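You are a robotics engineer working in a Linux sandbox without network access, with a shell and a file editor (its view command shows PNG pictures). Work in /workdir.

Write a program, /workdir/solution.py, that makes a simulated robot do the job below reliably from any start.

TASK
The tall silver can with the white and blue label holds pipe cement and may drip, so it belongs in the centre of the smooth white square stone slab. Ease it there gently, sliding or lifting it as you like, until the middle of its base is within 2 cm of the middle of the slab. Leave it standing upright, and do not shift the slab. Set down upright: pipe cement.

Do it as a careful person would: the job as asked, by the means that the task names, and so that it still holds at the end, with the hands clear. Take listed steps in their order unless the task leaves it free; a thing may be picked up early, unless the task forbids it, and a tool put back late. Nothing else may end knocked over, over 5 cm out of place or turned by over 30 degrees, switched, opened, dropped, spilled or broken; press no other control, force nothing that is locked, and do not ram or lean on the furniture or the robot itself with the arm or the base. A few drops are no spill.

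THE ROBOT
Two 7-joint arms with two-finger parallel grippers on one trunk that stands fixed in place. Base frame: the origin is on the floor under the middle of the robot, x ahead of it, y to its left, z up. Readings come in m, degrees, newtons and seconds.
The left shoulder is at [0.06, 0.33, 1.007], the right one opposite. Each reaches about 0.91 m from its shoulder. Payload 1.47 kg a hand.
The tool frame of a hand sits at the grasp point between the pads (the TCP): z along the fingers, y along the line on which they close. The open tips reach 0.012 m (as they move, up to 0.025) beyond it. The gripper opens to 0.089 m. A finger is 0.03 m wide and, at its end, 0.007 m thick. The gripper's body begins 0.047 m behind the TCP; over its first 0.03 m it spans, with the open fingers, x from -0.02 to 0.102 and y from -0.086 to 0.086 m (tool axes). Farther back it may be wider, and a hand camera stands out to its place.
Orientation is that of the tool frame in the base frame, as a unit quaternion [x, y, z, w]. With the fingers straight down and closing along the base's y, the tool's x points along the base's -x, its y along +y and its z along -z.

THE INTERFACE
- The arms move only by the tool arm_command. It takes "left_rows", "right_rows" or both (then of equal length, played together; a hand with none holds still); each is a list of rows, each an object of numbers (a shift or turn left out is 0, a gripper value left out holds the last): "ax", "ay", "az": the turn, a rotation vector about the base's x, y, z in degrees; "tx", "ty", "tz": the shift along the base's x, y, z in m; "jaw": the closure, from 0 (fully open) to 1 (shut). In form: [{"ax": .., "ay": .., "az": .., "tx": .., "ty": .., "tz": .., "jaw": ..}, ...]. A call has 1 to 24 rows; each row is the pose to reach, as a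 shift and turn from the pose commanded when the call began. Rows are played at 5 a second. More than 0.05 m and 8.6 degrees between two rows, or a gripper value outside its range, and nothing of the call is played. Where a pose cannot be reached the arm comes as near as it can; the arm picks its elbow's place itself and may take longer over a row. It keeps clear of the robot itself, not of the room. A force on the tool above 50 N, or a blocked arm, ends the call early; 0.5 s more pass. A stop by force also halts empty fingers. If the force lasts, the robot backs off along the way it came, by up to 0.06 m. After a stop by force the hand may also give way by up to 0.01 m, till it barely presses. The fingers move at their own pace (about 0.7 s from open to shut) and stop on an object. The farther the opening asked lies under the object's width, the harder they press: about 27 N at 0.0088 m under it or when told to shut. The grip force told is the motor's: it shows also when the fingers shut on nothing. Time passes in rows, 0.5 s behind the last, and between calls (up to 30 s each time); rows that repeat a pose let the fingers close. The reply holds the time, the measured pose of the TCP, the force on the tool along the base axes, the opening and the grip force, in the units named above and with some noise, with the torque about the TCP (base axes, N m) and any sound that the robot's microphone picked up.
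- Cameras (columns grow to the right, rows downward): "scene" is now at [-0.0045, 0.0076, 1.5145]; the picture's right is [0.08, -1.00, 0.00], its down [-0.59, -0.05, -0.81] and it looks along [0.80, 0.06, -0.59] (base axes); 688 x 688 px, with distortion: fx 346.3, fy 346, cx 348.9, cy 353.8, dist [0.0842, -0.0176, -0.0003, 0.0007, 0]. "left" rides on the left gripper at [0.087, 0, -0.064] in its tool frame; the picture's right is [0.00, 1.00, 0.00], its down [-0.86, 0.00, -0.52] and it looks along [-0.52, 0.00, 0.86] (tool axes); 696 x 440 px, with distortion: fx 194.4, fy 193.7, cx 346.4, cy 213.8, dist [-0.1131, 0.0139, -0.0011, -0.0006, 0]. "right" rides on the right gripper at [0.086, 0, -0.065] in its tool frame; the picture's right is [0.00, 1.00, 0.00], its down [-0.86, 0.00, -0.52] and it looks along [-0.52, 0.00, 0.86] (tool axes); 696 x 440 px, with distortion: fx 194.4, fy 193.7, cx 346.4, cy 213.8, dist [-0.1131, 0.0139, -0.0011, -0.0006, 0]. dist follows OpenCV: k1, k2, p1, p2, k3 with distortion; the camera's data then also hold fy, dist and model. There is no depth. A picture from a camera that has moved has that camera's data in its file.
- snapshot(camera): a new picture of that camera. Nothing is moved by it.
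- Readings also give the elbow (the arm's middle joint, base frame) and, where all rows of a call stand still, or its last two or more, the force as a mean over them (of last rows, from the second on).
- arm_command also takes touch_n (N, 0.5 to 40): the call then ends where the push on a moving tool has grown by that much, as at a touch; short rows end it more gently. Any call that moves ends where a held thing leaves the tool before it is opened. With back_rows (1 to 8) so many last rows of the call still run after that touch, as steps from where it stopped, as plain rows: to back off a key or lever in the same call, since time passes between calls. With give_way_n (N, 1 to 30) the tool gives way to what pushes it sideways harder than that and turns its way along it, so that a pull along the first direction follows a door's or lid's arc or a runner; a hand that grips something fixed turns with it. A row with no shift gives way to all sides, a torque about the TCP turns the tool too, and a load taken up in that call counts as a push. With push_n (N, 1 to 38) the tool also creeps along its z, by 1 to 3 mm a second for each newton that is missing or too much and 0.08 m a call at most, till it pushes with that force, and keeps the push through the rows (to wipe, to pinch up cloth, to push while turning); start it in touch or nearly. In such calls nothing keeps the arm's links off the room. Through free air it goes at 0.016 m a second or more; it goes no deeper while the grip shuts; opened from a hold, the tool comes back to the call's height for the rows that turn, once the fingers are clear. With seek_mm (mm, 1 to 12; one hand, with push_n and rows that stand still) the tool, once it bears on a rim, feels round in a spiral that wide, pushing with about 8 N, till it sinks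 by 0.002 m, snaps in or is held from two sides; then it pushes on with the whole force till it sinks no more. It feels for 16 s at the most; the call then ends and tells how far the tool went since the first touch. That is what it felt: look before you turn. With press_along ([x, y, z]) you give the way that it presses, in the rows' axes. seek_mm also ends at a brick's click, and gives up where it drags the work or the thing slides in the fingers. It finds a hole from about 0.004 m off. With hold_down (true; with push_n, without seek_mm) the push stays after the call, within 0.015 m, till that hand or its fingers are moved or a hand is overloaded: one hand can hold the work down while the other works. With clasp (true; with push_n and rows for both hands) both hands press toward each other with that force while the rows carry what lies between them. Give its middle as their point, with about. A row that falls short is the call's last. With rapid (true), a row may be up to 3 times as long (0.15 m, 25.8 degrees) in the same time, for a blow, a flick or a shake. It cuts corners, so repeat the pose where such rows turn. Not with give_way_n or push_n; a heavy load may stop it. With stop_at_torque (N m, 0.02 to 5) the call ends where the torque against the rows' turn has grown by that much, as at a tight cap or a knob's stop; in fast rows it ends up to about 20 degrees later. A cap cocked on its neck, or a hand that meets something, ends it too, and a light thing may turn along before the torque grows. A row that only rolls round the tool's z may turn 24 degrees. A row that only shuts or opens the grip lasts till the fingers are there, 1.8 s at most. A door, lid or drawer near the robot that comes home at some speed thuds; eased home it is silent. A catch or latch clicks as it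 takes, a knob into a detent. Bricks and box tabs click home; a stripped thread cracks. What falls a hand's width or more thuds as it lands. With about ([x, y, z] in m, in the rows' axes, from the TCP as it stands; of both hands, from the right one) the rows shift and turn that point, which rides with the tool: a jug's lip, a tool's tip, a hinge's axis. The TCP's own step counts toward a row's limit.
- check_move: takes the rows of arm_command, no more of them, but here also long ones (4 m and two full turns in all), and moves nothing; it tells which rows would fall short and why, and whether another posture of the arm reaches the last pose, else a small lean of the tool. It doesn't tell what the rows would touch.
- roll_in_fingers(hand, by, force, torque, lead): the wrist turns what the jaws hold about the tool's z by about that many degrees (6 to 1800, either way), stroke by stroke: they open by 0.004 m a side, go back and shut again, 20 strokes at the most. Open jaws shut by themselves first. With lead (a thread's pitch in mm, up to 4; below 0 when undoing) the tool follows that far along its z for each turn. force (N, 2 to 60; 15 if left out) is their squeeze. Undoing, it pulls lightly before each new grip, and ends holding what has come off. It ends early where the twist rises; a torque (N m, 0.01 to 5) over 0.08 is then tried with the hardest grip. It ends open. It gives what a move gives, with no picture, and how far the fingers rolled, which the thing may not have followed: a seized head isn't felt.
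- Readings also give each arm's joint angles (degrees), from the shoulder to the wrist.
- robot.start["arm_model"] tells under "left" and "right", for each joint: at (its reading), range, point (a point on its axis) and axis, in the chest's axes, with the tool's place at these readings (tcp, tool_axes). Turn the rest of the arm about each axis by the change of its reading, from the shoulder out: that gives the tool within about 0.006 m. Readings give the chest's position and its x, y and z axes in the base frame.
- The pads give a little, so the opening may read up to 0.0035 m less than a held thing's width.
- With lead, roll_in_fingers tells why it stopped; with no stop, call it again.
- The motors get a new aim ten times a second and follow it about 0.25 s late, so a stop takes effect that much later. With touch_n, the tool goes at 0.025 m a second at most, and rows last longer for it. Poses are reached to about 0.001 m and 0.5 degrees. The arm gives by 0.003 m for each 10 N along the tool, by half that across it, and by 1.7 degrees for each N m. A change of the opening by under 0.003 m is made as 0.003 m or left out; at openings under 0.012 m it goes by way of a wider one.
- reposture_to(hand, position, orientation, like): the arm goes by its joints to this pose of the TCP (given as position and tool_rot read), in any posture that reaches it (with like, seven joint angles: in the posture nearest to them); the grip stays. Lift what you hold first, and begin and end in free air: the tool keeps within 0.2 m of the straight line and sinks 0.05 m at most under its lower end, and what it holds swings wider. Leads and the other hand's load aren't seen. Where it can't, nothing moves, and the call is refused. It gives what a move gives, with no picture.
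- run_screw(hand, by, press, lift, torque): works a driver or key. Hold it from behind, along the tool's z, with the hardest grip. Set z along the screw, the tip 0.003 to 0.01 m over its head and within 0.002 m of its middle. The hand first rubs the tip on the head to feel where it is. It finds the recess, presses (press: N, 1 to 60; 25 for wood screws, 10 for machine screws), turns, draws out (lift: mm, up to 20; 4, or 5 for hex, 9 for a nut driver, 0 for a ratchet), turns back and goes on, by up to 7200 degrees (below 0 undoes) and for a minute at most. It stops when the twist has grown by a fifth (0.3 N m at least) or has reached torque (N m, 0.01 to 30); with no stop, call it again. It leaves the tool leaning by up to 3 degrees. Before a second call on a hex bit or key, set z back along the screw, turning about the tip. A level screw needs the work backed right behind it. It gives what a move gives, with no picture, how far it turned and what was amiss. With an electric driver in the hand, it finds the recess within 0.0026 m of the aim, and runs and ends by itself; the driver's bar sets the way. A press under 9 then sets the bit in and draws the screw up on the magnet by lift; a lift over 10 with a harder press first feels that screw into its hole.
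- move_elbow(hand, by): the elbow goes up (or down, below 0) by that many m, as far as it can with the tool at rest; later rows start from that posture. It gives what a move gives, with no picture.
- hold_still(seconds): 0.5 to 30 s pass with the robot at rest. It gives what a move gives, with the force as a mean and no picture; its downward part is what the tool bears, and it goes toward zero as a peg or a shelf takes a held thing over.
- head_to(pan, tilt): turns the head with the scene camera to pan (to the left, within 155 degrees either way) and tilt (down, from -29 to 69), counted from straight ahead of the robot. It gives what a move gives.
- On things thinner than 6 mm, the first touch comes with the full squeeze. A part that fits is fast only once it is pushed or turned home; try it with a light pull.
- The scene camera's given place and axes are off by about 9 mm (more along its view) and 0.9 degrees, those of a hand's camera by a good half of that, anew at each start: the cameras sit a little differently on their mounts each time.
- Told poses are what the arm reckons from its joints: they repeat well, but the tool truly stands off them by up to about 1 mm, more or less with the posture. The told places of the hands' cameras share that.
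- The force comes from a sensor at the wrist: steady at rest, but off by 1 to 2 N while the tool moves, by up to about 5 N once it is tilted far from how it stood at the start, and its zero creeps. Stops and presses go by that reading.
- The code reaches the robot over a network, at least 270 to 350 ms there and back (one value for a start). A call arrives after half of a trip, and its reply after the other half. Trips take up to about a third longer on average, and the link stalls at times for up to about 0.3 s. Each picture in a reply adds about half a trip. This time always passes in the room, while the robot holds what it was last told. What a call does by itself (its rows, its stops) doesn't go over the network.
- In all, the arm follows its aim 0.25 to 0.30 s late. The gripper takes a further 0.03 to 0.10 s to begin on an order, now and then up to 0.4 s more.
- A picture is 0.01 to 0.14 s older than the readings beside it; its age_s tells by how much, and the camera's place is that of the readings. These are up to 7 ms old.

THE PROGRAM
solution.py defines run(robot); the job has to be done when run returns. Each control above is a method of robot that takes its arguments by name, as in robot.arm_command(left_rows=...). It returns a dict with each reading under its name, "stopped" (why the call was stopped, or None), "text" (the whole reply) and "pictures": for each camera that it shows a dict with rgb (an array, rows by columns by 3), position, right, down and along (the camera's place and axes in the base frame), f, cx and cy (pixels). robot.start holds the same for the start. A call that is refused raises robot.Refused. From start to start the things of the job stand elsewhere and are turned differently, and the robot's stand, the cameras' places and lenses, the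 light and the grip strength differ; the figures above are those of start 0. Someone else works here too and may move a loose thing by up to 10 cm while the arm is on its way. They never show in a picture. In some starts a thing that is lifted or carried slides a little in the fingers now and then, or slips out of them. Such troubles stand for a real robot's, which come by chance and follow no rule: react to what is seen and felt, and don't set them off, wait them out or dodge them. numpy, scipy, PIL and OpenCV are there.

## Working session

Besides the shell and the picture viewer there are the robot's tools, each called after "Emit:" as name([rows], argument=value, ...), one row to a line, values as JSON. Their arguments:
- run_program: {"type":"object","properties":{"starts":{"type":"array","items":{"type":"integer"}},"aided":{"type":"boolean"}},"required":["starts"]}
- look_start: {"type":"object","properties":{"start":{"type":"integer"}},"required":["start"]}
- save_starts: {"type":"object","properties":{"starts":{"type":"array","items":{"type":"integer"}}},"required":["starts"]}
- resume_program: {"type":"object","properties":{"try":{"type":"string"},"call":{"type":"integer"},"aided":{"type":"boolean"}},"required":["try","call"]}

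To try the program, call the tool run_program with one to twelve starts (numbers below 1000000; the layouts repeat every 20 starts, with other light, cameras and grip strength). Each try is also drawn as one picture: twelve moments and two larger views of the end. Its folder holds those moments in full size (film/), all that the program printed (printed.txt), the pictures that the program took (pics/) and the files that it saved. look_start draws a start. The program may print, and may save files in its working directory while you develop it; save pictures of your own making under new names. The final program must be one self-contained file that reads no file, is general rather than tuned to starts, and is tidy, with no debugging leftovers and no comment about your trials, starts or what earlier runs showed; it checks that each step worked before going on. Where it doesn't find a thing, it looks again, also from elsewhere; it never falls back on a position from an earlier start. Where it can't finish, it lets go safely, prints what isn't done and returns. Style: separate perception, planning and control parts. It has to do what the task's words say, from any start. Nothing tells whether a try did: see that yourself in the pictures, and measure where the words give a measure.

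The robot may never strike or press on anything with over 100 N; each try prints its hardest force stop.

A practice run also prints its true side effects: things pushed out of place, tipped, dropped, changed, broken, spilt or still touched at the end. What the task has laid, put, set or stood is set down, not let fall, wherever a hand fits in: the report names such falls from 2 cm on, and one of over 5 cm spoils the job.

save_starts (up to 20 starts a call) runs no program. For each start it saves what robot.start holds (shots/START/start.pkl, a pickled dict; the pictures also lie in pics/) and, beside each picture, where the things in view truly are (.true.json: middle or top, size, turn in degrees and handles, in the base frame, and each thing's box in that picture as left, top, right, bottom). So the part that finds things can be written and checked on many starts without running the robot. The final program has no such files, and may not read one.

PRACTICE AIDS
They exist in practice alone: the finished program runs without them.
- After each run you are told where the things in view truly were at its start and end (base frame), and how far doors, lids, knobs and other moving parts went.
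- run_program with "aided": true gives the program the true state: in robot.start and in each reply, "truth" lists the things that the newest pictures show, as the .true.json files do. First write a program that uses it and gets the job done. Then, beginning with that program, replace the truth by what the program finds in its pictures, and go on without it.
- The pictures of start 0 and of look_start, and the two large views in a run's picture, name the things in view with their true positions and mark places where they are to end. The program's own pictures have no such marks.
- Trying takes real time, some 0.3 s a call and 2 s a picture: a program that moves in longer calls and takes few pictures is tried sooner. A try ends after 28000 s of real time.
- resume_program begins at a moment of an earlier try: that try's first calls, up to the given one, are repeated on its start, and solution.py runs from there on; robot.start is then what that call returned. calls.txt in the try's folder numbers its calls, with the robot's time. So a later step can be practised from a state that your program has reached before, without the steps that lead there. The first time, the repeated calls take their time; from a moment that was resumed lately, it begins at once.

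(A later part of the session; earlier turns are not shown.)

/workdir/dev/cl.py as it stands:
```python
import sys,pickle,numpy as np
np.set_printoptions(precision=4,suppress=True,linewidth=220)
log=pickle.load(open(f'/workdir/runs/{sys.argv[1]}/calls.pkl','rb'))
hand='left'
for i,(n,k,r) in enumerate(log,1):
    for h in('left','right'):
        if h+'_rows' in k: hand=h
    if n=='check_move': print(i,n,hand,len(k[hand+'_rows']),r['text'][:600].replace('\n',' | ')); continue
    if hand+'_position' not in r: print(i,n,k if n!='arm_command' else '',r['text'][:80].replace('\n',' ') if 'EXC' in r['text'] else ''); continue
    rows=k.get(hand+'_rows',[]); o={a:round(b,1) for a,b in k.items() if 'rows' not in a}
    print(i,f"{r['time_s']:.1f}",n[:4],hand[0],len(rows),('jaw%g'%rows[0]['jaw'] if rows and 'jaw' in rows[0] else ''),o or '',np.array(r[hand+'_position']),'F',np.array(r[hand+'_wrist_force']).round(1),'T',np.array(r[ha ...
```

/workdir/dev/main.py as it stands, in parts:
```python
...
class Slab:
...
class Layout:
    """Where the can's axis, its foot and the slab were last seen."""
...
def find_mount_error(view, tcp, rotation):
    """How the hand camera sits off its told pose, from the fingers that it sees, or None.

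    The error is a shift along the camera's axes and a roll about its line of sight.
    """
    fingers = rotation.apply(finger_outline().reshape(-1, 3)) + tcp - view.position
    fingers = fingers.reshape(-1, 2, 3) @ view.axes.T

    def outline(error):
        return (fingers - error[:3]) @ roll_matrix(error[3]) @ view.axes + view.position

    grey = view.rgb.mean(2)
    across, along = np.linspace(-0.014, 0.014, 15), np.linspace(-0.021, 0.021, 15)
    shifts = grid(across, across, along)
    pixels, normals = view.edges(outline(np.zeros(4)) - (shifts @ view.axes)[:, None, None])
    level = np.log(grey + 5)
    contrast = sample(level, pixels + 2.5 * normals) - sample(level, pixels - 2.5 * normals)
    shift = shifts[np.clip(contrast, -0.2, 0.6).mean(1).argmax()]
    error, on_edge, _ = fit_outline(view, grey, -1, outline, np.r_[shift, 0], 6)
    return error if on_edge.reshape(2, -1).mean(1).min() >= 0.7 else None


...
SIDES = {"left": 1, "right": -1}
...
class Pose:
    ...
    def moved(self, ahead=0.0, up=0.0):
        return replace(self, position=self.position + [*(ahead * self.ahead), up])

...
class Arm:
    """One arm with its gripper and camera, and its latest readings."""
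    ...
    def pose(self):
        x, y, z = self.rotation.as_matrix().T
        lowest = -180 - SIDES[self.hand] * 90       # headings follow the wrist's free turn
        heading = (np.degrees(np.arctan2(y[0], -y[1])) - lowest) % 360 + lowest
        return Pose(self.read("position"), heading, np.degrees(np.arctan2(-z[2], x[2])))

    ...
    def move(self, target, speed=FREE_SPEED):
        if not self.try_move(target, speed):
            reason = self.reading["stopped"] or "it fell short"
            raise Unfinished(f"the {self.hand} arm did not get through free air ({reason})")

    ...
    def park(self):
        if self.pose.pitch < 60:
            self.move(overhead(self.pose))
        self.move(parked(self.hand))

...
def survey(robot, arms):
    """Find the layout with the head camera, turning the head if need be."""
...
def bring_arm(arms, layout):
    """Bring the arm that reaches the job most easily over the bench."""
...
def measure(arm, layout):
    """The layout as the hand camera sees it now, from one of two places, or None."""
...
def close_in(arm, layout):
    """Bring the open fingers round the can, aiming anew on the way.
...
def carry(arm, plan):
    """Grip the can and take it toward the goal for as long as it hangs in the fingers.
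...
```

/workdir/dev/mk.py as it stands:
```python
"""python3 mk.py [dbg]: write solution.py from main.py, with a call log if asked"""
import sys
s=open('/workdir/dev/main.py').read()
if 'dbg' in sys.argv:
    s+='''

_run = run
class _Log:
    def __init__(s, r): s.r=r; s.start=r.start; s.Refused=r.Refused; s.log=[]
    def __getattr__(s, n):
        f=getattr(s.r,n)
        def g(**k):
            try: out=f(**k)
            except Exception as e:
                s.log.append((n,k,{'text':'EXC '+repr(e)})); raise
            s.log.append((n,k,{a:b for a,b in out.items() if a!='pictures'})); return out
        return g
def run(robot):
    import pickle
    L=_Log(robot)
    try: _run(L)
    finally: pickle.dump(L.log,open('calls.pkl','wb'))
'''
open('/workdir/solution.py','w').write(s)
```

```bash
cd /workdir/dev && sed -i 's/mean(1).min() >= 0.7 else None/mean(1).min() >= 0.6 else None/' main.py && cat >> mk.py <<'E'
if 'off' in sys.argv:
    s+='''
_real = _run
def _run(robot):
    arms=[Arm(robot,h) for h in SIDES]
    L=survey(robot,arms); arm=bring_arm(arms,L); L=measure(arm,L)
    best=None
    for k in range(4):
        n=np.array([np.cos(L.slab.yaw+k*np.pi/2),np.sin(L.slab.yaw+k*np.pi/2)])
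        goal=L.can+n*(0.172-(L.can-L.slab.middle)@n)
        if np.linalg.norm(goal-L.can)<0.12 and goal[0]>0.55 and (best is None or abs(n[1])>best[0]): best=abs(n[1]),goal
    goal=best[1]; print('putting it at',goal.round(3))
    plan=close_in(arm,Layout(L.can,L.foot,Slab(goal,0)))
    plan.grip=plan.grip.moved(up=-0.012)
    carry(arm,plan); arm.move(arm.pose.moved(ahead=-0.1),0.05); arm.move(arm.pose.moved(up=0.1)); arm.park()
    robot.start=dict(robot.hold_still(seconds=0.5),pictures={h:robot.snapshot(camera=h)['pictures'][h] for h in SIDES})
    _real(robot)
'''
    open('/workdir/solution.py','w').write(s)
if 'drop' in sys.argv:
    s+='''
_fc=find_can; _lid=lid_is_at; _n=[0,0]
def find_can(view,area,foot):
    if area[1][0]-area[0][0]<0.1:
        _n[0]+=1
        if _n[0] in (1,3,6): return None
    return _fc(view,area,foot)
def lid_is_at(*a):
    _n[1]+=1
    return _n[1]>1 and _lid(*a)
'''
    open('/workdir/solution.py','w').write(s)
E
python3 mk.py dbg off; python3 -c "
import sys; sys.path.insert(0,'..'); import solution"
```

```text
(no output)
```

Emit:
run_program(starts=[40,44,52,53])

```text
start 40: the program ran to its end; ended at 134 s after 75 calls; force stops 0; side effects: none; picture: runs/008_start40/film.png
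truly, at the start (base frame, m): pipe cement can middle [0.627, 0.092, 0.959], turned 88.0 degrees; quartz sample middle [0.684, 0.015, 0.866], turned 88.0 degrees
truly, at the end (base frame, m): pipe cement can middle [0.684, 0.018, 0.959], turned 88.0 degrees; quartz sample middle [0.684, 0.015, 0.866], turned 88.0 degrees; laser level switch middle [0.87, -0.108, 0.975], turned to -25.0 degrees (shut -25.0, open 25.0); laser level middle [0.87, -0.092, 0.91], turned 0.0 degrees
truly, parts that move: laser level switch turns from -25 (shut) to 25 (open) degrees: -25 at the start, -25 to -25 on the way, -25 at the end
putting it at [0.63 0.19]
Done: the can stands upright 2 mm from the slab's middle.

start 44: the program ran to its end; ended at 145 s after 86 calls; force stops 0; side effects: none; picture: runs/008_start44/film.png
truly, at the start (base frame, m): pipe cement can middle [0.638, 0.064, 0.959], turned 16.0 degrees; quartz sample middle [0.583, -0.015, 0.866], turned 16.0 degrees
truly, at the end (base frame, m): pipe cement can middle [0.584, -0.013, 0.959], turned 20.0 degrees; quartz sample middle [0.583, -0.015, 0.866], turned 16.0 degrees
truly, parts that move: laser level switch turns from -25 (shut) to 25 (open) degrees: -25 at the start, -25 to -25 on the way, -25 at the end
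putting it at [0.606 0.173]
The can no longer hangs free in the fingers; taking it anew.
The can no longer hangs free in the fingers; taking it anew.
Done: the can stands upright 2 mm from the slab's middle.

start 52: the program ran to its end; ended at 146 s after 85 calls; force stops 0; side effects: none; picture: runs/008_start52/film.png
truly, at the start (base frame, m): pipe cement can middle [0.703, 0.198, 0.959], turned -89.0 degrees; quartz sample middle [0.641, 0.272, 0.866], turned -89.0 degrees
truly, at the end (base frame, m): pipe cement can middle [0.643, 0.274, 0.959], turned -87.0 degrees; quartz sample middle [0.641, 0.272, 0.866], turned -89.0 degrees
truly, parts that move: wall cleat third screw slides from 0 (shut) to 16 (open) mm: 0 at the start, 0 to 0 on the way, 0 at the end
putting it at [0.703 0.102]
The can no longer hangs free in the fingers; taking it anew.
The can no longer hangs free in the fingers; taking it anew.
Done: the can stands upright 1 mm from the slab's middle.

start 53: the program ran to its end; ended at 134 s after 73 calls; force stops 0; side effects: none; picture: runs/008_start53/film.png
truly, at the start (base frame, m): pipe cement can middle [0.693, -0.022, 0.959], turned -89.0 degrees; quartz sample middle [0.631, 0.052, 0.866], turned -89.0 degrees
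truly, at the end (base frame, m): pipe cement can middle [0.634, 0.057, 0.959], turned -88.0 degrees; quartz sample middle [0.631, 0.052, 0.866], turned -89.0 degrees
truly, parts that move: laser level switch turns from -25 (shut) to 25 (open) degrees: -25 at the start, -25 to -25 on the way, -25 at the end; nailer magazine catch slides from 0 (shut) to 18 (open) mm: 0 at the start, 0 to 0 on the way, 0 at the end
putting it at [ 0.697 -0.113]
Done: the can stands upright 3 mm from the slab's middle.
```

```bash
cd /workdir/dev && python3 cl.py 008_start44 | cut -c1-175 | grep -v -e snapshot -e hold; echo;  python3 cl.py 008_start52 | cut -c1-175 | grep -v -e snapshot -e hold | sed -n '12,80p'
```

```text
1 2.1 arm_ l 6   [0.3293 0.3705 1.2202] F [ 0.1 -0.3  0.1] T [ 0.05  0.01 -0.01] o 0.0888 g 0.1   
2 4.6 arm_ r 8   [ 0.33   -0.3704  1.2205] F [-0.1  0.2  0. ] T [-0.03 -0.01  0.  ] o 0.0888 g 0.1   
4 check_move left 11 every row is in reach
5 10.5 arm_ l 18   [0.4296 0.1594 1.2   ] F [-0.2 -0.1  0.6] T [0.03 0.03 0.01] o 0.0888 g 0.0   
6 11.9 arm_ l 3   [0.4289 0.1601 1.112 ] F [-0.1  0.5  1. ] T [ 0.    0.08 -0.04] o 0.0888 g 0.1   
9 16.1 arm_ l 5   [0.5474 0.1082 1.112 ] F [-1.1  0.7  0.8] T [ 0.01  0.07 -0.03] o 0.0888 g 0.1   
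12 22.8 arm_ l 20  {'touch_n': 3.5} [0.5473 0.1072 1.0174] F [-1.1  0.4  1.1] T [0.05 0.1  0.02] o 0.0888 g 0.0   
15 27.4 arm_ l 9  {'touch_n': 3.5} [0.5838 0.0895 1.017 ] F [-1.   0.8  0.8] T [ 0.01  0.07 -0.04] o 0.0888 g 0.1   
18 32.3 arm_ l 11  {'touch_n': 3.5} [0.6325 0.0656 1.0168] F [-1.3  0.3  0.8] T [0.03 0.05 0.05] o 0.0888 g 0.0   
21 35.9 arm_ l 3 jaw1  [0.6331 0.0659 1.0172] F [-1.2  0.5  0.8] T [-0.04 -0.05  0.03] o 0.0795 g 27.7   
22 37.7 arm_ l 4   [0.6316 0.0657 1.029 ] F [-1.4 -0.5  2.9] T [-0.03 -0.05 -0.04] o 0.0792 g 21.5   
23 40.2 arm_ l 3 jaw0  [0.6315 0.0657 1.0289] F [-1.   0.1  0.7] T [0.03 0.05 0.04] o 0.0888 g 0.1   
24 43.1 arm_ l 10   [0.5411 0.1081 1.0263] F [-1.2  0.4  0.6] T [0.02 0.03 0.03] o 0.0888 g 0.2   
25 44.8 arm_ l 4   [0.5409 0.1085 1.1267] F [-1.   0.2  0.9] T [0.04 0.07 0.04] o 0.0888 g 0.0   
26 46.6 arm_ l 4   [0.5413 0.1082 1.2002] F [-0.7  0.   0.1] T [-0.01 -0.06  0.02] o 0.0888 g 0.0   
27 51.5 arm_ l 19   [0.3297 0.3702 1.2193] F [ 0.2  0.  -0.1] T [0.   0.04 0.  ] o 0.0888 g 0.1   
31 54.9 arm_ l 1   [0.3298 0.3697 1.2204] F [ 0.2  0.  -0.2] T [0.   0.02 0.  ] o 0.0888 g 0.1   
32 55.9 arm_ r 1   [ 0.33   -0.37    1.2201] F [-0.1  0.2  0.1] T [-0.03 -0.02  0.  ] o 0.0888 g 0.1   
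34 check_move left 11 every row is in reach
35 62.1 arm_ l 19   [0.4293 0.1595 1.1993] F [-0.4  0.4  0.5] T [-0.01  0.01 -0.02] o 0.0888 g 0.2   
36 63.6 arm_ l 3   [0.4289 0.1588 1.1129] F [-0.8 -0.1  0.2] T [ 0.02 -0.06  0.04] o 0.0888 g 0.1   
39 check_move left 6 every row is in reach
40 68.6 arm_ l 5   [0.5463 0.1062 1.1127] F [-1.1 -0.2  0.9] T [0.05 0.07 0.09] o 0.0888 g 0.1   
43 75.0 arm_ l 19  {'touch_n': 3.5} [0.5466 0.1064 1.0163] F [-1.3  0.4  0.7] T [0.02 0.04 0.03] o 0.0888 g 0.0   
46 79.4 arm_ l 8  {'touch_n': 3.5} [0.5821 0.0895 1.0172] F [-1.3  0.2  0.6] T [0.03 0.02 0.06] o 0.0888 g 0.0   
49 84.3 arm_ l 11  {'touch_n': 3.5} [0.6327 0.0667 1.0169] F [-1.2  0.1  0.6] T [0.03 0.04 0.06] o 0.0888 g 0.1   
52 88.0 arm_ l 3 jaw1  [0.6322 0.0662 1.0171] F [-0.8 -1.8  0.7] T [0.01 0.   0.04] o 0.0792 g 27.9   
53 89.6 arm_ l 4   [0.6322 0.0677 1.0261] F [-1.3  0.1 -5.3] T [0.04 0.05 0.06] o 0.0792 g 27.9   
54 91.5 arm_ l 5  {'touch_n': 3.5} [0.6184 0.047  1.0275] F [-1.   0.1 -5.3] T [0.05 0.07 0.06] o 0.0792 g 27.9   
55 93.4 arm_ l 5  {'touch_n': 3.5} [0.6036 0.0275 1.0271] F [-1.1  0.2 -5.5] T [0.04 0.04 0.05] o 0.0792 g 27.8   
56 95.3 arm_ l 5  {'touch_n': 3.5} [0.5949 0.0131 1.0276] F [-1.3 -0.8  0.3] T [0.03 0.03 0.07] o 0.0804 g 0.0 stopped in row 5 (left hand): the force on the tool changed by a
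57 96.9 arm_ l 3 jaw0  [0.5948 0.0134 1.0268] F [-1.  -0.2  0.4] T [0.03 0.01 0.08] o 0.0888 g 0.1   
58 99.7 arm_ l 10   [0.5098 0.0537 1.0265] F [-1.   0.   0.5] T [0.04 0.03 0.06] o 0.0888 g 0.0   
59 101.4 arm_ l 4   [0.5095 0.054  1.1219] F [-1.1  0.   0.5] T [0.03 0.02 0.07] o 0.0888 g 0.1   
60 103.2 arm_ l 4   [0.4251 0.1132 1.1118] F [-0.7 -0.1  0.2] T [ 0.02 -0.03  0.03] o 0.0888 g 0.1   
63 check_move left 6 every row is in reach
64 107.5 arm_ l 4   [0.5146 0.0625 1.1125] F [-0.5 -0.2  0.2] T [ 0.   -0.01  0.04] o 0.0888 g 0.0   
67 114.2 arm_ l 20  {'touch_n': 3.5} [0.5153 0.0628 1.0172] F [-1.1  0.   0.8] T [0.06 0.05 0.08] o 0.0888 g 0.0   
70 118.5 arm_ l 8  {'touch_n': 3.5} [0.5484 0.0409 1.0173] F [-1.2  0.   0.3] T [0.02 0.   0.08] o 0.0888 g 0.0   
73 123.3 arm_ l 11  {'touch_n': 3.5} [0.5958 0.0129 1.0161] F [-0.9 -0.4  0.5] T [0.05 0.04 0.12] o 0.0888 g 0.0   
76 127.0 arm_ l 3 jaw1  [0.5952 0.0128 1.0161] F [-1.  -1.5  0.7] T [0.02 0.02 0.05] o 0.0795 g 27.7   
77 128.8 arm_ l 5   [0.5959 0.0147 1.0276] F [-1.   0.2 -5.6] T [0.06 0.05 0.07] o 0.0795 g 28.3   
78 130.5 arm_ l 4  {'touch_n': 3.5} [0.5874 0.0017 1.0266] F [-0.7  0.1 -5.3] T [0.06 0.06 0.07] o 0.0795 g 27.4   
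79 132.0 arm_ l 3  {'touch_n': 3.5} [ 0.5787 -0.0101  1.0268] F [-0.9  0.1 -5.4] T [0.05 0.06 0.07] o 0.0795 g 27.9   
80 134.3 arm_ l 6  {'touch_n': 3.5} [ 0.5793 -0.0101  1.0159] F [-0.8  0.2 -3.5] T [0.05 0.1  0.08] o 0.0795 g 28.0 stopped in row 6 (left hand): the force on the tool changed
81 135.9 arm_ l 3 jaw0  [ 0.5788 -0.0099  1.0157] F [-0.8 -0.3  0.6] T [0.05 0.05 0.09] o 0.0888 g 0.1   
82 138.8 arm_ l 10   [0.498  0.0382 1.0161] F [-1.   0.   0.6] T [0.05 0.04 0.07] o 0.0888 g 0.1   
83 140.6 arm_ l 4   [0.4982 0.038  1.1108] F [-1.  -0.3  0.3] T [0.04 0.01 0.1 ] o 0.0888 g 0.0   
84 142.7 arm_ l 4   [0.4172 0.0968 1.1125] F [-0.3 -0.4  0.8] T [0.08 0.05 0.04] o 0.0888 g 0.0   

23 40.7 arm_ l 3 jaw0  [0.6972 0.1985 1.0276] F [ 0.2 -3.1  0.2] T [0.13 0.03 0.44] o 0.0888 g 0.1   
24 43.6 arm_ l 10   [0.5992 0.2191 1.0274] F [ 0.3 -3.6 -0.4] T [ 0.14 -0.06  0.51] o 0.0888 g 0.1   
25 45.2 arm_ l 4   [0.599  0.2191 1.1275] F [ 0.4 -3.4 -0.1] T [ 0.14 -0.01  0.47] o 0.0888 g 0.1   
26 46.9 arm_ l 4   [0.5997 0.2195 1.1992] F [ 0.5 -2.9 -0.1] T [0.29 0.02 0.32] o 0.0888 g 0.0   
27 51.8 arm_ l 20   [0.3295 0.369  1.2199] F [ 1.  -0.7 -0.2] T [0.09 0.14 0.  ] o 0.0888 g 0.1   
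31 55.4 arm_ l 1   [0.3302 0.3699 1.2202] F [ 0.9 -0.1 -0.2] T [0.01 0.11 0.  ] o 0.0888 g 0.1   
32 56.5 arm_ r 1   [ 0.33   -0.37    1.2198] F [0.  0.1 0. ] T [-0.02  0.01  0.  ] o 0.0888 g 0.1   
34 check_move left 11 every row is in reach
35 62.7 arm_ l 20   [0.4575 0.2555 1.1993] F [ 0.9 -2.6  0.2] T [0.27 0.09 0.29] o 0.0888 g 0.2   
36 64.1 arm_ l 3   [0.4564 0.2545 1.1125] F [ 0.4 -2.5  0. ] T [0.25 0.05 0.29] o 0.0888 g 0.1   
39 check_move left 6 every row is in reach
40 68.8 arm_ l 6   [0.6041 0.2208 1.1119] F [ 1.  -3.4  0.3] T [0.15 0.06 0.47] o 0.0888 g 0.1   
43 75.2 arm_ l 19  {'touch_n': 3.5} [0.6052 0.2195 1.0168] F [ 0.2 -2.9  0.2] T [0.13 0.03 0.41] o 0.0888 g 0.2   
46 79.5 arm_ l 8  {'touch_n': 3.5} [0.644  0.2115 1.0172] F [ 0.7 -3.2  0.1] T [0.13 0.03 0.43] o 0.0888 g 0.1   
49 84.4 arm_ l 11  {'touch_n': 3.5} [0.6973 0.2006 1.0165] F [ 0.3 -2.9  0.2] T [0.12 0.03 0.4 ] o 0.0888 g 0.1   
52 88.1 arm_ l 3 jaw1  [0.6971 0.2004 1.0168] F [-0.2 -3.9 -0.2] T [ 0.19 -0.07  0.46] o 0.0796 g 27.6   
53 90.6 arm_ l 5   [0.6977 0.2015 1.0308] F [ 1.4 -0.9  1.5] T [ 0.25 -0.06  0.49] o 0.0796 g 28.1   
54 93.1 arm_ l 3 jaw0  [0.6976 0.2016 1.0307] F [ 0.2 -3.1 -0.2] T [ 0.12 -0.04  0.44] o 0.0888 g 0.0   
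55 96.0 arm_ l 10   [0.6047 0.2183 1.0262] F [ 0.6 -3.3  0.3] T [0.15 0.05 0.46] o 0.0888 g 0.1   
56 97.6 arm_ l 4   [0.6047 0.2181 1.1225] F [ 0.6 -3.  -0.2] T [ 0.12 -0.01  0.41] o 0.0888 g 0.0   
57 99.7 arm_ l 6   [0.434  0.2553 1.1103] F [ 0.9 -2.6 -0.3] T [0.26 0.06 0.27] o 0.0888 g 0.0   
60 check_move left 6 every row is in reach
61 104.4 arm_ l 6   [0.6046 0.222  1.1125] F [ 0.7 -3.1  0.6] T [0.15 0.1  0.42] o 0.0888 g 0.0   
64 110.9 arm_ l 19  {'touch_n': 3.5} [0.6066 0.2217 1.0174] F [ 0.8 -3.6  0.1] T [0.15 0.03 0.49] o 0.0888 g 0.0   
67 115.3 arm_ l 8  {'touch_n': 3.5} [0.6441 0.2125 1.0171] F [ 0.4 -3.4  0.3] T [0.15 0.05 0.49] o 0.0888 g 0.0   
70 120.3 arm_ l 11  {'touch_n': 3.5} [0.6978 0.202  1.0167] F [ 0.  -3.3  0.2] T [0.14 0.02 0.47] o 0.0888 g 0.0   
73 123.8 arm_ l 3 jaw1  [0.6975 0.2017 1.0169] F [-0.9 -4.4  0. ] T [ 0.18 -0.04  0.51] o 0.0796 g 27.8   
74 125.7 arm_ l 5   [0.6991 0.2027 1.0268] F [ 0.2 -4.  -6.1] T [0.16 0.   0.57] o 0.0796 g 27.9   
75 127.5 arm_ l 5  {'touch_n': 3.5} [0.6822 0.2207 1.0266] F [ 0.6 -3.1 -5.7] T [0.15 0.07 0.43] o 0.0796 g 27.7   
76 129.4 arm_ l 5  {'touch_n': 3.5} [0.6668 0.2383 1.0271] F [ 0.1 -3.3 -5.9] T [0.15 0.02 0.47] o 0.0796 g 27.9   
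77 131.3 arm_ l 5  {'touch_n': 3.5} [0.6522 0.2563 1.0275] F [ 0.8 -3.4 -5.2] T [0.17 0.1  0.47] o 0.0796 g 28.2   
78 133.2 arm_ l 5  {'touch_n': 3.5} [0.6363 0.2747 1.0269] F [ 0.4 -2.9 -5.4] T [0.15 0.1  0.44] o 0.0796 g 27.8   
79 135.4 arm_ l 6  {'touch_n': 3.5} [0.6365 0.2741 1.017 ] F [ 0.2 -3.4 -2.9] T [0.05 0.05 0.49] o 0.0796 g 27.4 stopped in row 6 (left hand): the force on the tool changed by
80 137.0 arm_ l 3 jaw0  [0.6365 0.274  1.0169] F [ 0.1 -3.   0.2] T [0.14 0.02 0.42] o 0.0888 g 0.1   
81 139.9 arm_ l 10   [0.5437 0.2925 1.017 ] F [ 0.2 -3.4 -0.2] T [ 0.13 -0.03  0.47] o 0.0888 g 0.1   
82 141.6 arm_ l 4   [0.5439 0.2928 1.1121] F [-0.2 -3.5  0.3] T [0.15 0.03 0.5 ] o 0.0888 g 0.1   
83 144.1 arm_ l 4   [0.4441 0.2922 1.1116] F [ 0.5 -2.5  0. ] T [0.25 0.04 0.28] o 0.0888 g 0.1   
```

View /workdir/runs/008_start52/film.png

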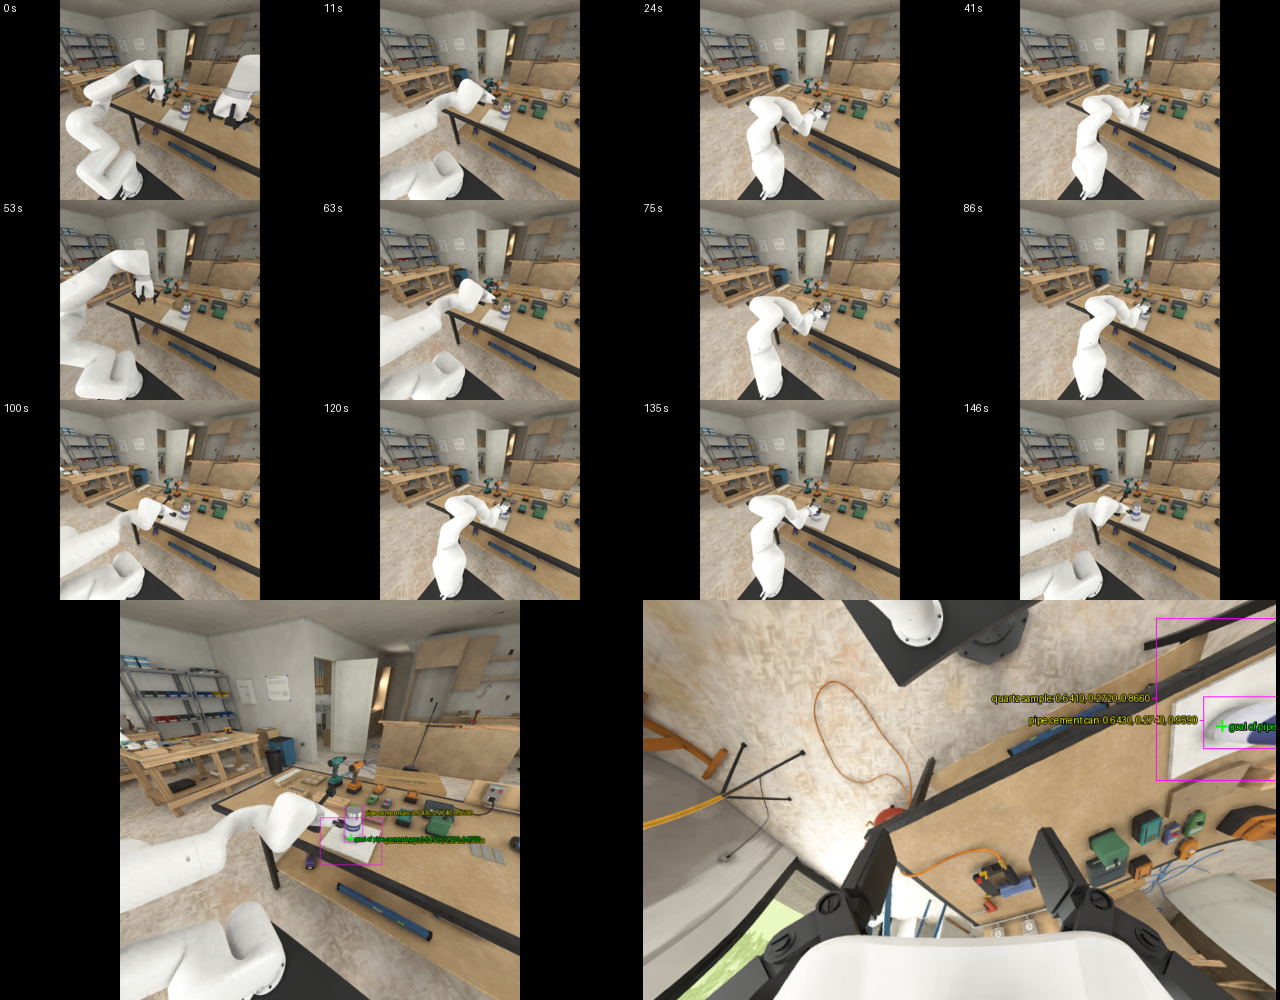

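```bash
cd /workdir/dev && python3 cl.py 008_start53 | cut -c1-175 | grep -v -e snapshot -e hold | sed -n '10,80p'; python3 cl.py 008_start40 | cut -c1-175 | grep -v -e snapshot -e hold | sed -n '24,80p'; python3 mk.py dbg drop
```

```text
21 37.0 arm_ r 3 jaw1  [ 0.6883 -0.0231  1.0169] F [-0.8 -0.3 -0.2] T [ 0.1  -0.01 -0.07] o 0.0792 g 27.6   
22 38.9 arm_ r 5   [ 0.6881 -0.024   1.027 ] F [-0.3  0.4 -6. ] T [-0.02  0.   -0.09] o 0.0792 g 27.5   
23 40.8 arm_ r 5  {'touch_n': 3.5} [ 0.6896 -0.046   1.0265] F [-0.7  0.4 -5.4] T [-0.06  0.01 -0.11] o 0.0792 g 27.9   
24 42.7 arm_ r 5  {'touch_n': 3.5} [ 0.6899 -0.0691  1.0272] F [-0.2  0.4 -6.1] T [-0.02  0.   -0.07] o 0.0792 g 28.1   
25 44.6 arm_ r 5  {'touch_n': 3.5} [ 0.6911 -0.0927  1.0272] F [-0.2  0.2 -6. ] T [-0.03  0.02 -0.06] o 0.0792 g 27.8   
26 46.5 arm_ r 5  {'touch_n': 3.5} [ 0.6917 -0.117   1.0265] F [-0.3  0.2 -6.1] T [-0.02  0.   -0.07] o 0.0792 g 28.2   
27 49.9 arm_ r 11  {'touch_n': 3.5} [ 0.6923 -0.1164  1.005 ] F [ 0.1  0.  -3.8] T [ 0.   -0.02 -0.07] o 0.0792 g 28.0 stopped in row 11 (right hand): the force on the tool ch
28 51.6 arm_ r 3 jaw0  [ 0.6919 -0.1161  1.0048] F [-0.2  0.3 -0.2] T [-0.02 -0.03 -0.06] o 0.0888 g 0.0   
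29 54.7 arm_ r 10   [ 0.6016 -0.1601  1.0049] F [-0.3  0.4 -0.1] T [-0.02 -0.02 -0.08] o 0.0888 g 0.1   
30 56.5 arm_ r 4   [ 0.6016 -0.1604  1.1048] F [-0.3  0.5 -0.4] T [-0.01 -0.06 -0.09] o 0.0888 g 0.1   
31 59.1 arm_ r 4   [ 0.6014 -0.16    1.2011] F [-0.2  0.5 -0.3] T [-0.03 -0.05 -0.07] o 0.0888 g 0.1   
32 63.9 arm_ r 18   [ 0.3301 -0.3702  1.2187] F [-0.1  0.1  0. ] T [-0.01 -0.02  0.  ] o 0.0888 g 0.1   
36 67.7 arm_ l 1   [0.3297 0.3699 1.2201] F [-0.1  0.2 -0.2] T [-0.02 -0.02  0.01] o 0.0888 g 0.0   
37 68.8 arm_ r 1   [ 0.3302 -0.3694  1.2202] F [-0.1 -0.1  0. ] T [ 0.01 -0.03  0.01] o 0.0888 g 0.0   
39 check_move right 11 every row is in reach
40 75.3 arm_ r 19   [ 0.5066 -0.181   1.2005] F [-0.1  0.2  0.2] T [-0.04  0.   -0.04] o 0.0888 g 0.0   
41 77.1 arm_ r 4   [ 0.5065 -0.1799  1.0999] F [-0.1  0.2 -0.1] T [-0.03 -0.01 -0.03] o 0.0888 g 0.0   
44 check_move right 6 every row is in reach
45 81.9 arm_ r 4   [ 0.6052 -0.1437  1.1001] F [-0.2  0.5  0.1] T [-0.04  0.01 -0.08] o 0.0888 g 0.0   
48 88.5 arm_ r 19  {'touch_n': 3.5} [ 0.6043 -0.1451  1.0044] F [-0.1  0.3 -0.2] T [ 0.   -0.03 -0.05] o 0.0888 g 0.0   
51 93.1 arm_ r 8  {'touch_n': 3.5} [ 0.6424 -0.1326  1.0045] F [-0.2  0.2 -0.3] T [-0.01 -0.05 -0.05] o 0.0888 g 0.1   
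54 98.1 arm_ r 11  {'touch_n': 3.5} [ 0.6926 -0.116   1.0046] F [-0.2  0.4 -0.1] T [-0.02 -0.02 -0.07] o 0.0888 g 0.1   
57 101.7 arm_ r 3 jaw1  [ 0.6925 -0.1159  1.0054] F [ 0.6  0.9 -0.1] T [ 0.1  -0.32 -0.04] o 0.0799 g 27.5   
58 104.5 arm_ r 9   [ 0.6929 -0.1151  1.0261] F [-0.3  0.2 -6.1] T [-0.04  0.02 -0.06] o 0.0799 g 27.2   
59 106.4 arm_ r 5  {'touch_n': 3.5} [ 0.6855 -0.0941  1.0269] F [-0.1  0.  -6.2] T [ 0.   -0.01 -0.01] o 0.0799 g 27.2   
60 108.5 arm_ r 5  {'touch_n': 3.5} [ 0.6777 -0.0731  1.0274] F [-0.3  0.2 -6.1] T [-0.03  0.   -0.06] o 0.0799 g 27.6   
61 110.5 arm_ r 5  {'touch_n': 3.5} [ 0.6685 -0.0517  1.027 ] F [-0.2  0.2 -6. ] T [-0.03  0.   -0.05] o 0.0799 g 27.7   
62 112.5 arm_ r 5  {'touch_n': 3.5} [ 0.6612 -0.0293  1.0276] F [-0.1  0.  -6. ] T [-0.02  0.   -0.03] o 0.0799 g 28.0   
63 114.6 arm_ r 5  {'touch_n': 3.5} [ 0.6537 -0.0077  1.0265] F [-0.1  0.1 -5.9] T [-0.02  0.02 -0.02] o 0.0799 g 27.5   
64 116.6 arm_ r 5  {'touch_n': 3.5} [0.6452 0.0135 1.0269] F [-0.3  0.3 -6. ] T [-0.02  0.02 -0.05] o 0.0799 g 28.4   
65 118.7 arm_ r 5  {'touch_n': 3.5} [0.6363 0.0352 1.0269] F [-0.3  0.2 -6.2] T [-0.02 -0.02 -0.07] o 0.0799 g 27.8   
66 120.6 arm_ r 5  {'touch_n': 3.5} [0.6304 0.0563 1.0277] F [-0.2  0.1 -6.1] T [-0.01 -0.03 -0.04] o 0.0799 g 27.4   
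67 122.9 arm_ r 12  {'touch_n': 3.5} [0.6295 0.0561 1.0179] F [-0.5  0.  -3.5] T [ 0.03 -0.03 -0.04] o 0.0799 g 28.1 stopped in row 7 (right hand): the force on the tool chang
68 124.6 arm_ r 3 jaw0  [0.6298 0.0563 1.0181] F [-0.2  0.2 -0.3] T [-0.01 -0.05 -0.03] o 0.0888 g 0.1   
69 127.5 arm_ r 10   [0.5404 0.0255 1.0179] F [-0.2  0.1 -0.2] T [ 0.   -0.02 -0.03] o 0.0888 g 0.0   
70 129.3 arm_ r 4   [0.5404 0.0263 1.1135] F [-0.2  0.2 -0.1] T [ 0.   -0.03 -0.05] o 0.0888 g 0.1   
71 131.8 arm_ r 4   [ 0.4701 -0.0538  1.1123] F [-0.7  0.2 -0.5] T [ 0.01 -0.09 -0.06] o 0.0888 g 0.1   
39 69.5 arm_ r 1   [ 0.3303 -0.3697  1.2203] F [ 0.   0.  -0.1] T [-0.01  0.01  0.01] o 0.0888 g 0.1   
41 check_move right 10 every row is in reach
42 75.1 arm_ r 16   [ 0.4057 -0.008   1.1998] F [ 0.3 -0.5  0. ] T [0.02 0.03 0.07] o 0.0888 g 0.0   
43 76.9 arm_ r 4   [ 0.4045 -0.0062  1.0993] F [ 0.3 -0.1 -0.1] T [0.01 0.03 0.06] o 0.0888 g 0.1   
46 check_move right 6 every row is in reach
47 82.1 arm_ r 7   [0.555  0.1252 1.1003] F [ 0.5 -0.2 -0.2] T [ 0.01 -0.02  0.13] o 0.0888 g 0.1   
50 88.9 arm_ r 20  {'touch_n': 3.5} [0.5553 0.1253 1.0043] F [ 0.3 -0.3 -0.1] T [ 0.   -0.02  0.1 ] o 0.0888 g 0.0   
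53 93.3 arm_ r 8  {'touch_n': 3.5} [0.5843 0.1514 1.0046] F [ 0.6 -0.2 -0.4] T [ 0.02 -0.03  0.12] o 0.0888 g 0.1   
56 98.2 arm_ r 11  {'touch_n': 3.5} [0.6254 0.1876 1.0049] F [ 0.3 -0.2  0. ] T [-0.02  0.    0.09] o 0.0888 g 0.1   
59 102.5 arm_ r 3 jaw1  [0.6253 0.1877 1.0045] F [ 0.1 -0.6 -0.3] T [-0.06  0.12  0.12] o 0.0787 g 27.1   
60 106.2 arm_ r 10   [0.6243 0.1874 1.0267] F [ 0.6 -0.2 -6.1] T [-0.02  0.01  0.11] o 0.0787 g 27.9   
61 108.0 arm_ r 5  {'touch_n': 3.5} [0.6317 0.1661 1.0273] F [ 0.4 -0.2 -6. ] T [-0.03  0.    0.09] o 0.0787 g 27.8   
62 109.9 arm_ r 5  {'touch_n': 3.5} [0.6381 0.1445 1.0274] F [ 0.1 -0.2 -6.1] T [-0.01  0.01  0.08] o 0.0787 g 27.3   
63 111.7 arm_ r 5  {'touch_n': 3.5} [0.6463 0.1217 1.0266] F [ 0.3  0.  -6.1] T [-0.02 -0.01  0.06] o 0.0787 g 27.5   
64 113.7 arm_ r 5  {'touch_n': 3.5} [0.6522 0.1008 1.0271] F [ 0.4 -0.2 -6.3] T [-0.02 -0.03  0.08] o 0.0787 g 27.8   
65 115.8 arm_ r 5  {'touch_n': 3.5} [0.658  0.0795 1.0272] F [ 0.3 -0.1 -6. ] T [-0.03  0.    0.08] o 0.0787 g 28.2   
66 117.6 arm_ r 5  {'touch_n': 3.5} [0.6666 0.0567 1.0266] F [ 0.3 -0.3 -6. ] T [-0.02  0.    0.08] o 0.0787 g 28.0   
67 119.4 arm_ r 5  {'touch_n': 3.5} [0.6723 0.0346 1.0269] F [ 0.2 -0.2 -6.1] T [-0.02 -0.01  0.07] o 0.0787 g 27.6   
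68 121.3 arm_ r 5  {'touch_n': 3.5} [0.6793 0.0137 1.0275] F [ 0.7 -0.2 -5.8] T [-0.04  0.04  0.14] o 0.0787 g 27.9   
69 123.7 arm_ r 12  {'touch_n': 3.5} [0.68   0.0133 1.0167] F [ 0.8  0.4 -3.6] T [ 0.02 -0.06  0.13] o 0.0787 g 27.7 stopped in row 8 (right hand): the force on the tool chang
70 125.4 arm_ r 3 jaw0  [0.68   0.0133 1.0166] F [ 0.6 -0.3 -0.3] T [ 0.01 -0.03  0.11] o 0.0888 g 0.2   
71 128.2 arm_ r 10   [ 0.61   -0.0499  1.0169] F [ 0.5 -0.2 -0.1] T [-0.01 -0.02  0.1 ] o 0.0888 g 0.1   
72 129.9 arm_ r 4   [ 0.6106 -0.0505  1.1124] F [ 0.4 -0.2  0.2] T [-0.04  0.01  0.08] o 0.0888 g 0.1   
73 131.5 arm_ r 4   [ 0.5091 -0.0801  1.1114] F [ 0.1  0.  -0.3] T [ 0.01 -0.02  0.03] o 0.0888 g 0.1   
```

Emit:
run_program(starts=[41,59])

```text
start 41: the program ran to its end; ended at 139 s after 87 calls; force stops 0; side effects: none; picture: runs/009_start41/film.png
truly, at the start (base frame, m): pipe cement can middle [0.492, -0.019, 0.959], turned 90.0 degrees; quartz sample middle [0.553, -0.093, 0.866], turned 90.0 degrees
truly, at the end (base frame, m): pipe cement can middle [0.551, -0.093, 0.959], turned 91.0 degrees; quartz sample middle [0.553, -0.093, 0.866], turned 90.0 degrees
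truly, parts that move: laser level switch turns from -25 (shut) to 25 (open) degrees: -25 at the start, -25 to -25 on the way, -25 at the end
The can is not where it was seen; looking again.
The can is not where it was seen; looking again.
The can is not where it was seen; looking again.
The can is not where it was seen; looking again.
Done: the can stands upright 2 mm from the slab's middle.

start 59: the program ran to its end; ended at 145 s after 87 calls; force stops 0; side effects: none; picture: runs/009_start59/film.png
truly, at the start (base frame, m): pipe cement can middle [0.733, 0.319, 0.959], turned -9.0 degrees; quartz sample middle [0.65, 0.271, 0.866], turned -9.0 degrees
truly, at the end (base frame, m): pipe cement can middle [0.655, 0.271, 0.959], turned -9.0 degrees; quartz sample middle [0.65, 0.271, 0.866], turned -9.0 degrees
truly, parts that move: wall cleat second screw slides from 0 (shut) to 16 (open) mm: 0 at the start, 0 to 0 on the way, 0 at the end; wall cleat third screw slides from 0 (shut) to 16 (open) mm: 0 at the start, 0 to 0 on the way, 0 at the end
The can is not where it was seen; looking again.
The can is not where it was seen; looking again.
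The can is not where it was seen; looking again.
The can is not where it was seen; looking again.
Done: the can stands upright 2 mm from the slab's middle.
```

```bash
cd /workdir/dev && python3 mk.py dbg
```

```text
(no output)
```

Emit:
run_program(starts=[100,101,102,103,104,105,106,107,108,109,110,111])

```text
start 100: the program ran to its end; ended at 62 s after 34 calls; force stops 0; side effects: none; picture: runs/010_start100/film.png
truly, at the start (base frame, m): pipe cement can middle [0.627, 0.092, 0.959], turned 88.0 degrees; quartz sample middle [0.684, 0.015, 0.866], turned 88.0 degrees
truly, at the end (base frame, m): pipe cement can middle [0.683, 0.015, 0.959], turned 88.0 degrees; quartz sample middle [0.684, 0.015, 0.866], turned 88.0 degrees; laser level switch middle [0.87, -0.109, 0.975], turned to -25.0 degrees (shut -25.0, open 25.0); laser level middle [0.87, -0.092, 0.91], turned 0.0 degrees
truly, parts that move: laser level switch turns from -25 (shut) to 25 (open) degrees: -25 at the start, -25 to -25 on the way, -25 at the end
Done: the can stands upright 2 mm from the slab's middle.

start 101: the program ran to its end; ended at 58 s after 34 calls; force stops 0; side effects: none; picture: runs/010_start101/film.png
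truly, at the start (base frame, m): pipe cement can middle [0.492, -0.019, 0.959], turned 90.0 degrees; quartz sample middle [0.553, -0.093, 0.866], turned 90.0 degrees
truly, at the end (base frame, m): pipe cement can middle [0.553, -0.094, 0.959], turned 90.0 degrees; quartz sample middle [0.553, -0.093, 0.866], turned 90.0 degrees
truly, parts that move: laser level switch turns from -25 (shut) to 25 (open) degrees: -25 at the start, -25 to -25 on the way, -25 at the end
Done: the can stands upright 0 mm from the slab's middle.

start 102: the program ran to its end; ended at 57 s after 34 calls; force stops 0; side effects: none; picture: runs/010_start102/film.png
truly, at the start (base frame, m): pipe cement can middle [0.562, 0.056, 0.959], turned -136.0 degrees; quartz sample middle [0.574, 0.151, 0.866], turned -136.0 degrees
truly, at the end (base frame, m): pipe cement can middle [0.576, 0.153, 0.959], turned -136.0 degrees; quartz sample middle [0.574, 0.151, 0.866], turned -136.0 degrees
truly, parts that move: laser level switch turns from -25 (shut) to 25 (open) degrees: -25 at the start, -25 to -25 on the way, -25 at the end
Done: the can stands upright 0 mm from the slab's middle.

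start 103: the program ran to its end; ended at 62 s after 34 calls; force stops 0; side effects: none; picture: runs/010_start103/film.png
truly, at the start (base frame, m): pipe cement can middle [0.551, 0.161, 0.959], turned 153.0 degrees; quartz sample middle [0.645, 0.18, 0.866], turned 153.0 degrees
truly, at the end (base frame, m): pipe cement can middle [0.643, 0.181, 0.959], turned 154.0 degrees; quartz sample middle [0.645, 0.18, 0.866], turned 153.0 degrees
truly, parts that move: laser level switch turns from -25 (shut) to 25 (open) degrees: -25 at the start, -25 to -25 on the way, -25 at the end
Done: the can stands upright 2 mm from the slab's middle.

start 104: the program ran to its end; ended at 58 s after 34 calls; force stops 0; side effects: none; picture: runs/010_start104/film.png
truly, at the start (base frame, m): pipe cement can middle [0.638, 0.064, 0.959], turned 16.0 degrees; quartz sample middle [0.583, -0.015, 0.866], turned 16.0 degrees
truly, at the end (base frame, m): pipe cement can middle [0.582, -0.016, 0.959], turned 18.0 degrees; quartz sample middle [0.583, -0.015, 0.866], turned 16.0 degrees
truly, parts that move: laser level switch turns from -25 (shut) to 25 (open) degrees: -25 at the start, -25 to -25 on the way, -25 at the end
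Done: the can stands upright 1 mm from the slab's middle.

start 105: the program ran to its end; ended at 60 s after 34 calls; force stops 0; side effects: none; picture: runs/010_start105/film.png
truly, at the start (base frame, m): pipe cement can middle [0.524, -0.156, 0.959], turned 102.0 degrees; quartz sample middle [0.598, -0.217, 0.866], turned 102.0 degrees; air hose coupler middle [0.737, -0.51, 0.889], turned -90.0 degrees; nailer magazine catch middle [0.754, -0.587, 0.905], slid to 0.0 (shut 0.0, open 0.018)
truly, at the end (base frame, m): pipe cement can middle [0.598, -0.218, 0.959], turned 102.0 degrees; quartz sample middle [0.598, -0.217, 0.866], turned 102.0 degrees; laser level switch middle [0.82, -0.203, 0.975], turned to -25.0 degrees (shut -25.0, open 25.0); laser level middle [0.82, -0.187, 0.91], turned 0.0 degrees
truly, parts that move: nailer magazine catch slides from 0 (shut) to 18 (open) mm: 0 at the start, 0 to 0 on the way, 0 at the end; laser level switch turns from -25 (shut) to 25 (open) degrees: -25 at the start, -25 to -25 on the way, -25 at the end
Done: the can stands upright 1 mm from the slab's middle.

start 106: the program ran to its end; ended at 61 s after 34 calls; force stops 0; side effects: none; picture: runs/010_start106/film.png
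truly, at the start (base frame, m): pipe cement can middle [0.766, 0.009, 0.959], turned -62.0 degrees; quartz sample middle [0.678, 0.048, 0.866], turned -62.0 degrees
truly, at the end (base frame, m): pipe cement can middle [0.678, 0.048, 0.959], turned -63.0 degrees; quartz sample middle [0.678, 0.048, 0.866], turned -62.0 degrees
truly, parts that move: laser level switch turns from -25 (shut) to 25 (open) degrees: -25 at the start, -25 to -25 on the way, -25 at the end
Done: the can stands upright 1 mm from the slab's middle.

start 107: the program ran to its end; ended at 8 s after 5 calls; force stops 0; side effects: none; picture: runs/010_start107/film.png
truly, at the start (base frame, m): pipe cement can middle [0.72, 0.332, 0.959], turned -14.0 degrees; quartz sample middle [0.633, 0.292, 0.866], turned -14.0 degrees
truly, at the end (base frame, m): pipe cement can middle [0.72, 0.332, 0.959], turned -14.0 degrees; quartz sample middle [0.633, 0.292, 0.866], turned -14.0 degrees
Not done: the can is not known to be in the slab's middle, as neither arm reaches both the can and the slab's middle.

start 108: the program ran to its end; ended at 62 s after 34 calls; force stops 0; side effects: none; picture: runs/010_start108/film.png
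truly, at the start (base frame, m): pipe cement can middle [0.796, 0.059, 0.959], turned -26.0 degrees; quartz sample middle [0.702, 0.038, 0.866], turned -26.0 degrees
truly, at the end (base frame, m): pipe cement can middle [0.708, 0.04, 0.959], turned -27.0 degrees; quartz sample middle [0.702, 0.038, 0.866], turned -26.0 degrees
Done: the can stands upright 2 mm from the slab's middle.

start 109: the program ran to its end; ended at 61 s after 34 calls; force stops 0; side effects: none; picture: runs/010_start109/film.png
truly, at the start (base frame, m): pipe cement can middle [0.633, -0.111, 0.959], turned -85.0 degrees; quartz sample middle [0.566, -0.042, 0.866], turned -85.0 degrees
truly, at the end (base frame, m): pipe cement can middle [0.567, -0.044, 0.959], turned -84.0 degrees; quartz sample middle [0.566, -0.042, 0.866], turned -85.0 degrees; drawer front middle [0.75, 0.22, 0.869], turned -90.0 degrees
truly, parts that move: laser level switch turns from -25 (shut) to 25 (open) degrees: -25 at the start, -25 to -25 on the way, -25 at the end
Done: the can stands upright 0 mm from the slab's middle.

start 110: the program ran to its end; ended at 59 s after 34 calls; force stops 0; side effects: none; picture: runs/010_start110/film.png
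truly, at the start (base frame, m): pipe cement can middle [0.537, 0.081, 0.959], turned 98.0 degrees; quartz sample middle [0.607, 0.015, 0.866], turned 98.0 degrees
truly, at the end (base frame, m): pipe cement can middle [0.611, 0.017, 0.959], turned 98.0 degrees; quartz sample middle [0.607, 0.015, 0.866], turned 98.0 degrees; laser level switch middle [0.851, -0.067, 0.975], turned to -25.0 degrees (shut -25.0, open 25.0)
truly, parts that move: laser level switch turns from -25 (shut) to 25 (open) degrees: -25 at the start, -25 to -25 on the way, -25 at the end
Done: the can stands upright 1 mm from the slab's middle.

start 111: the program ran to its end; ended at 90 s after 54 calls; force stops 0; side effects: none; picture: runs/010_start111/film.png
truly, at the start (base frame, m): pipe cement can middle [0.508, -0.007, 0.959], turned 93.0 degrees; quartz sample middle [0.572, -0.079, 0.866], turned 93.0 degrees
truly, at the end (base frame, m): pipe cement can middle [0.575, -0.081, 0.959], turned 98.0 degrees; quartz sample middle [0.572, -0.079, 0.866], turned 93.0 degrees
truly, parts that move: laser level switch turns from -25 (shut) to 25 (open) degrees: -25 at the start, -25 to -25 on the way, -25 at the end
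The can no longer hangs free in the fingers; taking it anew.
Done: the can stands upright 2 mm from the slab's middle.
```

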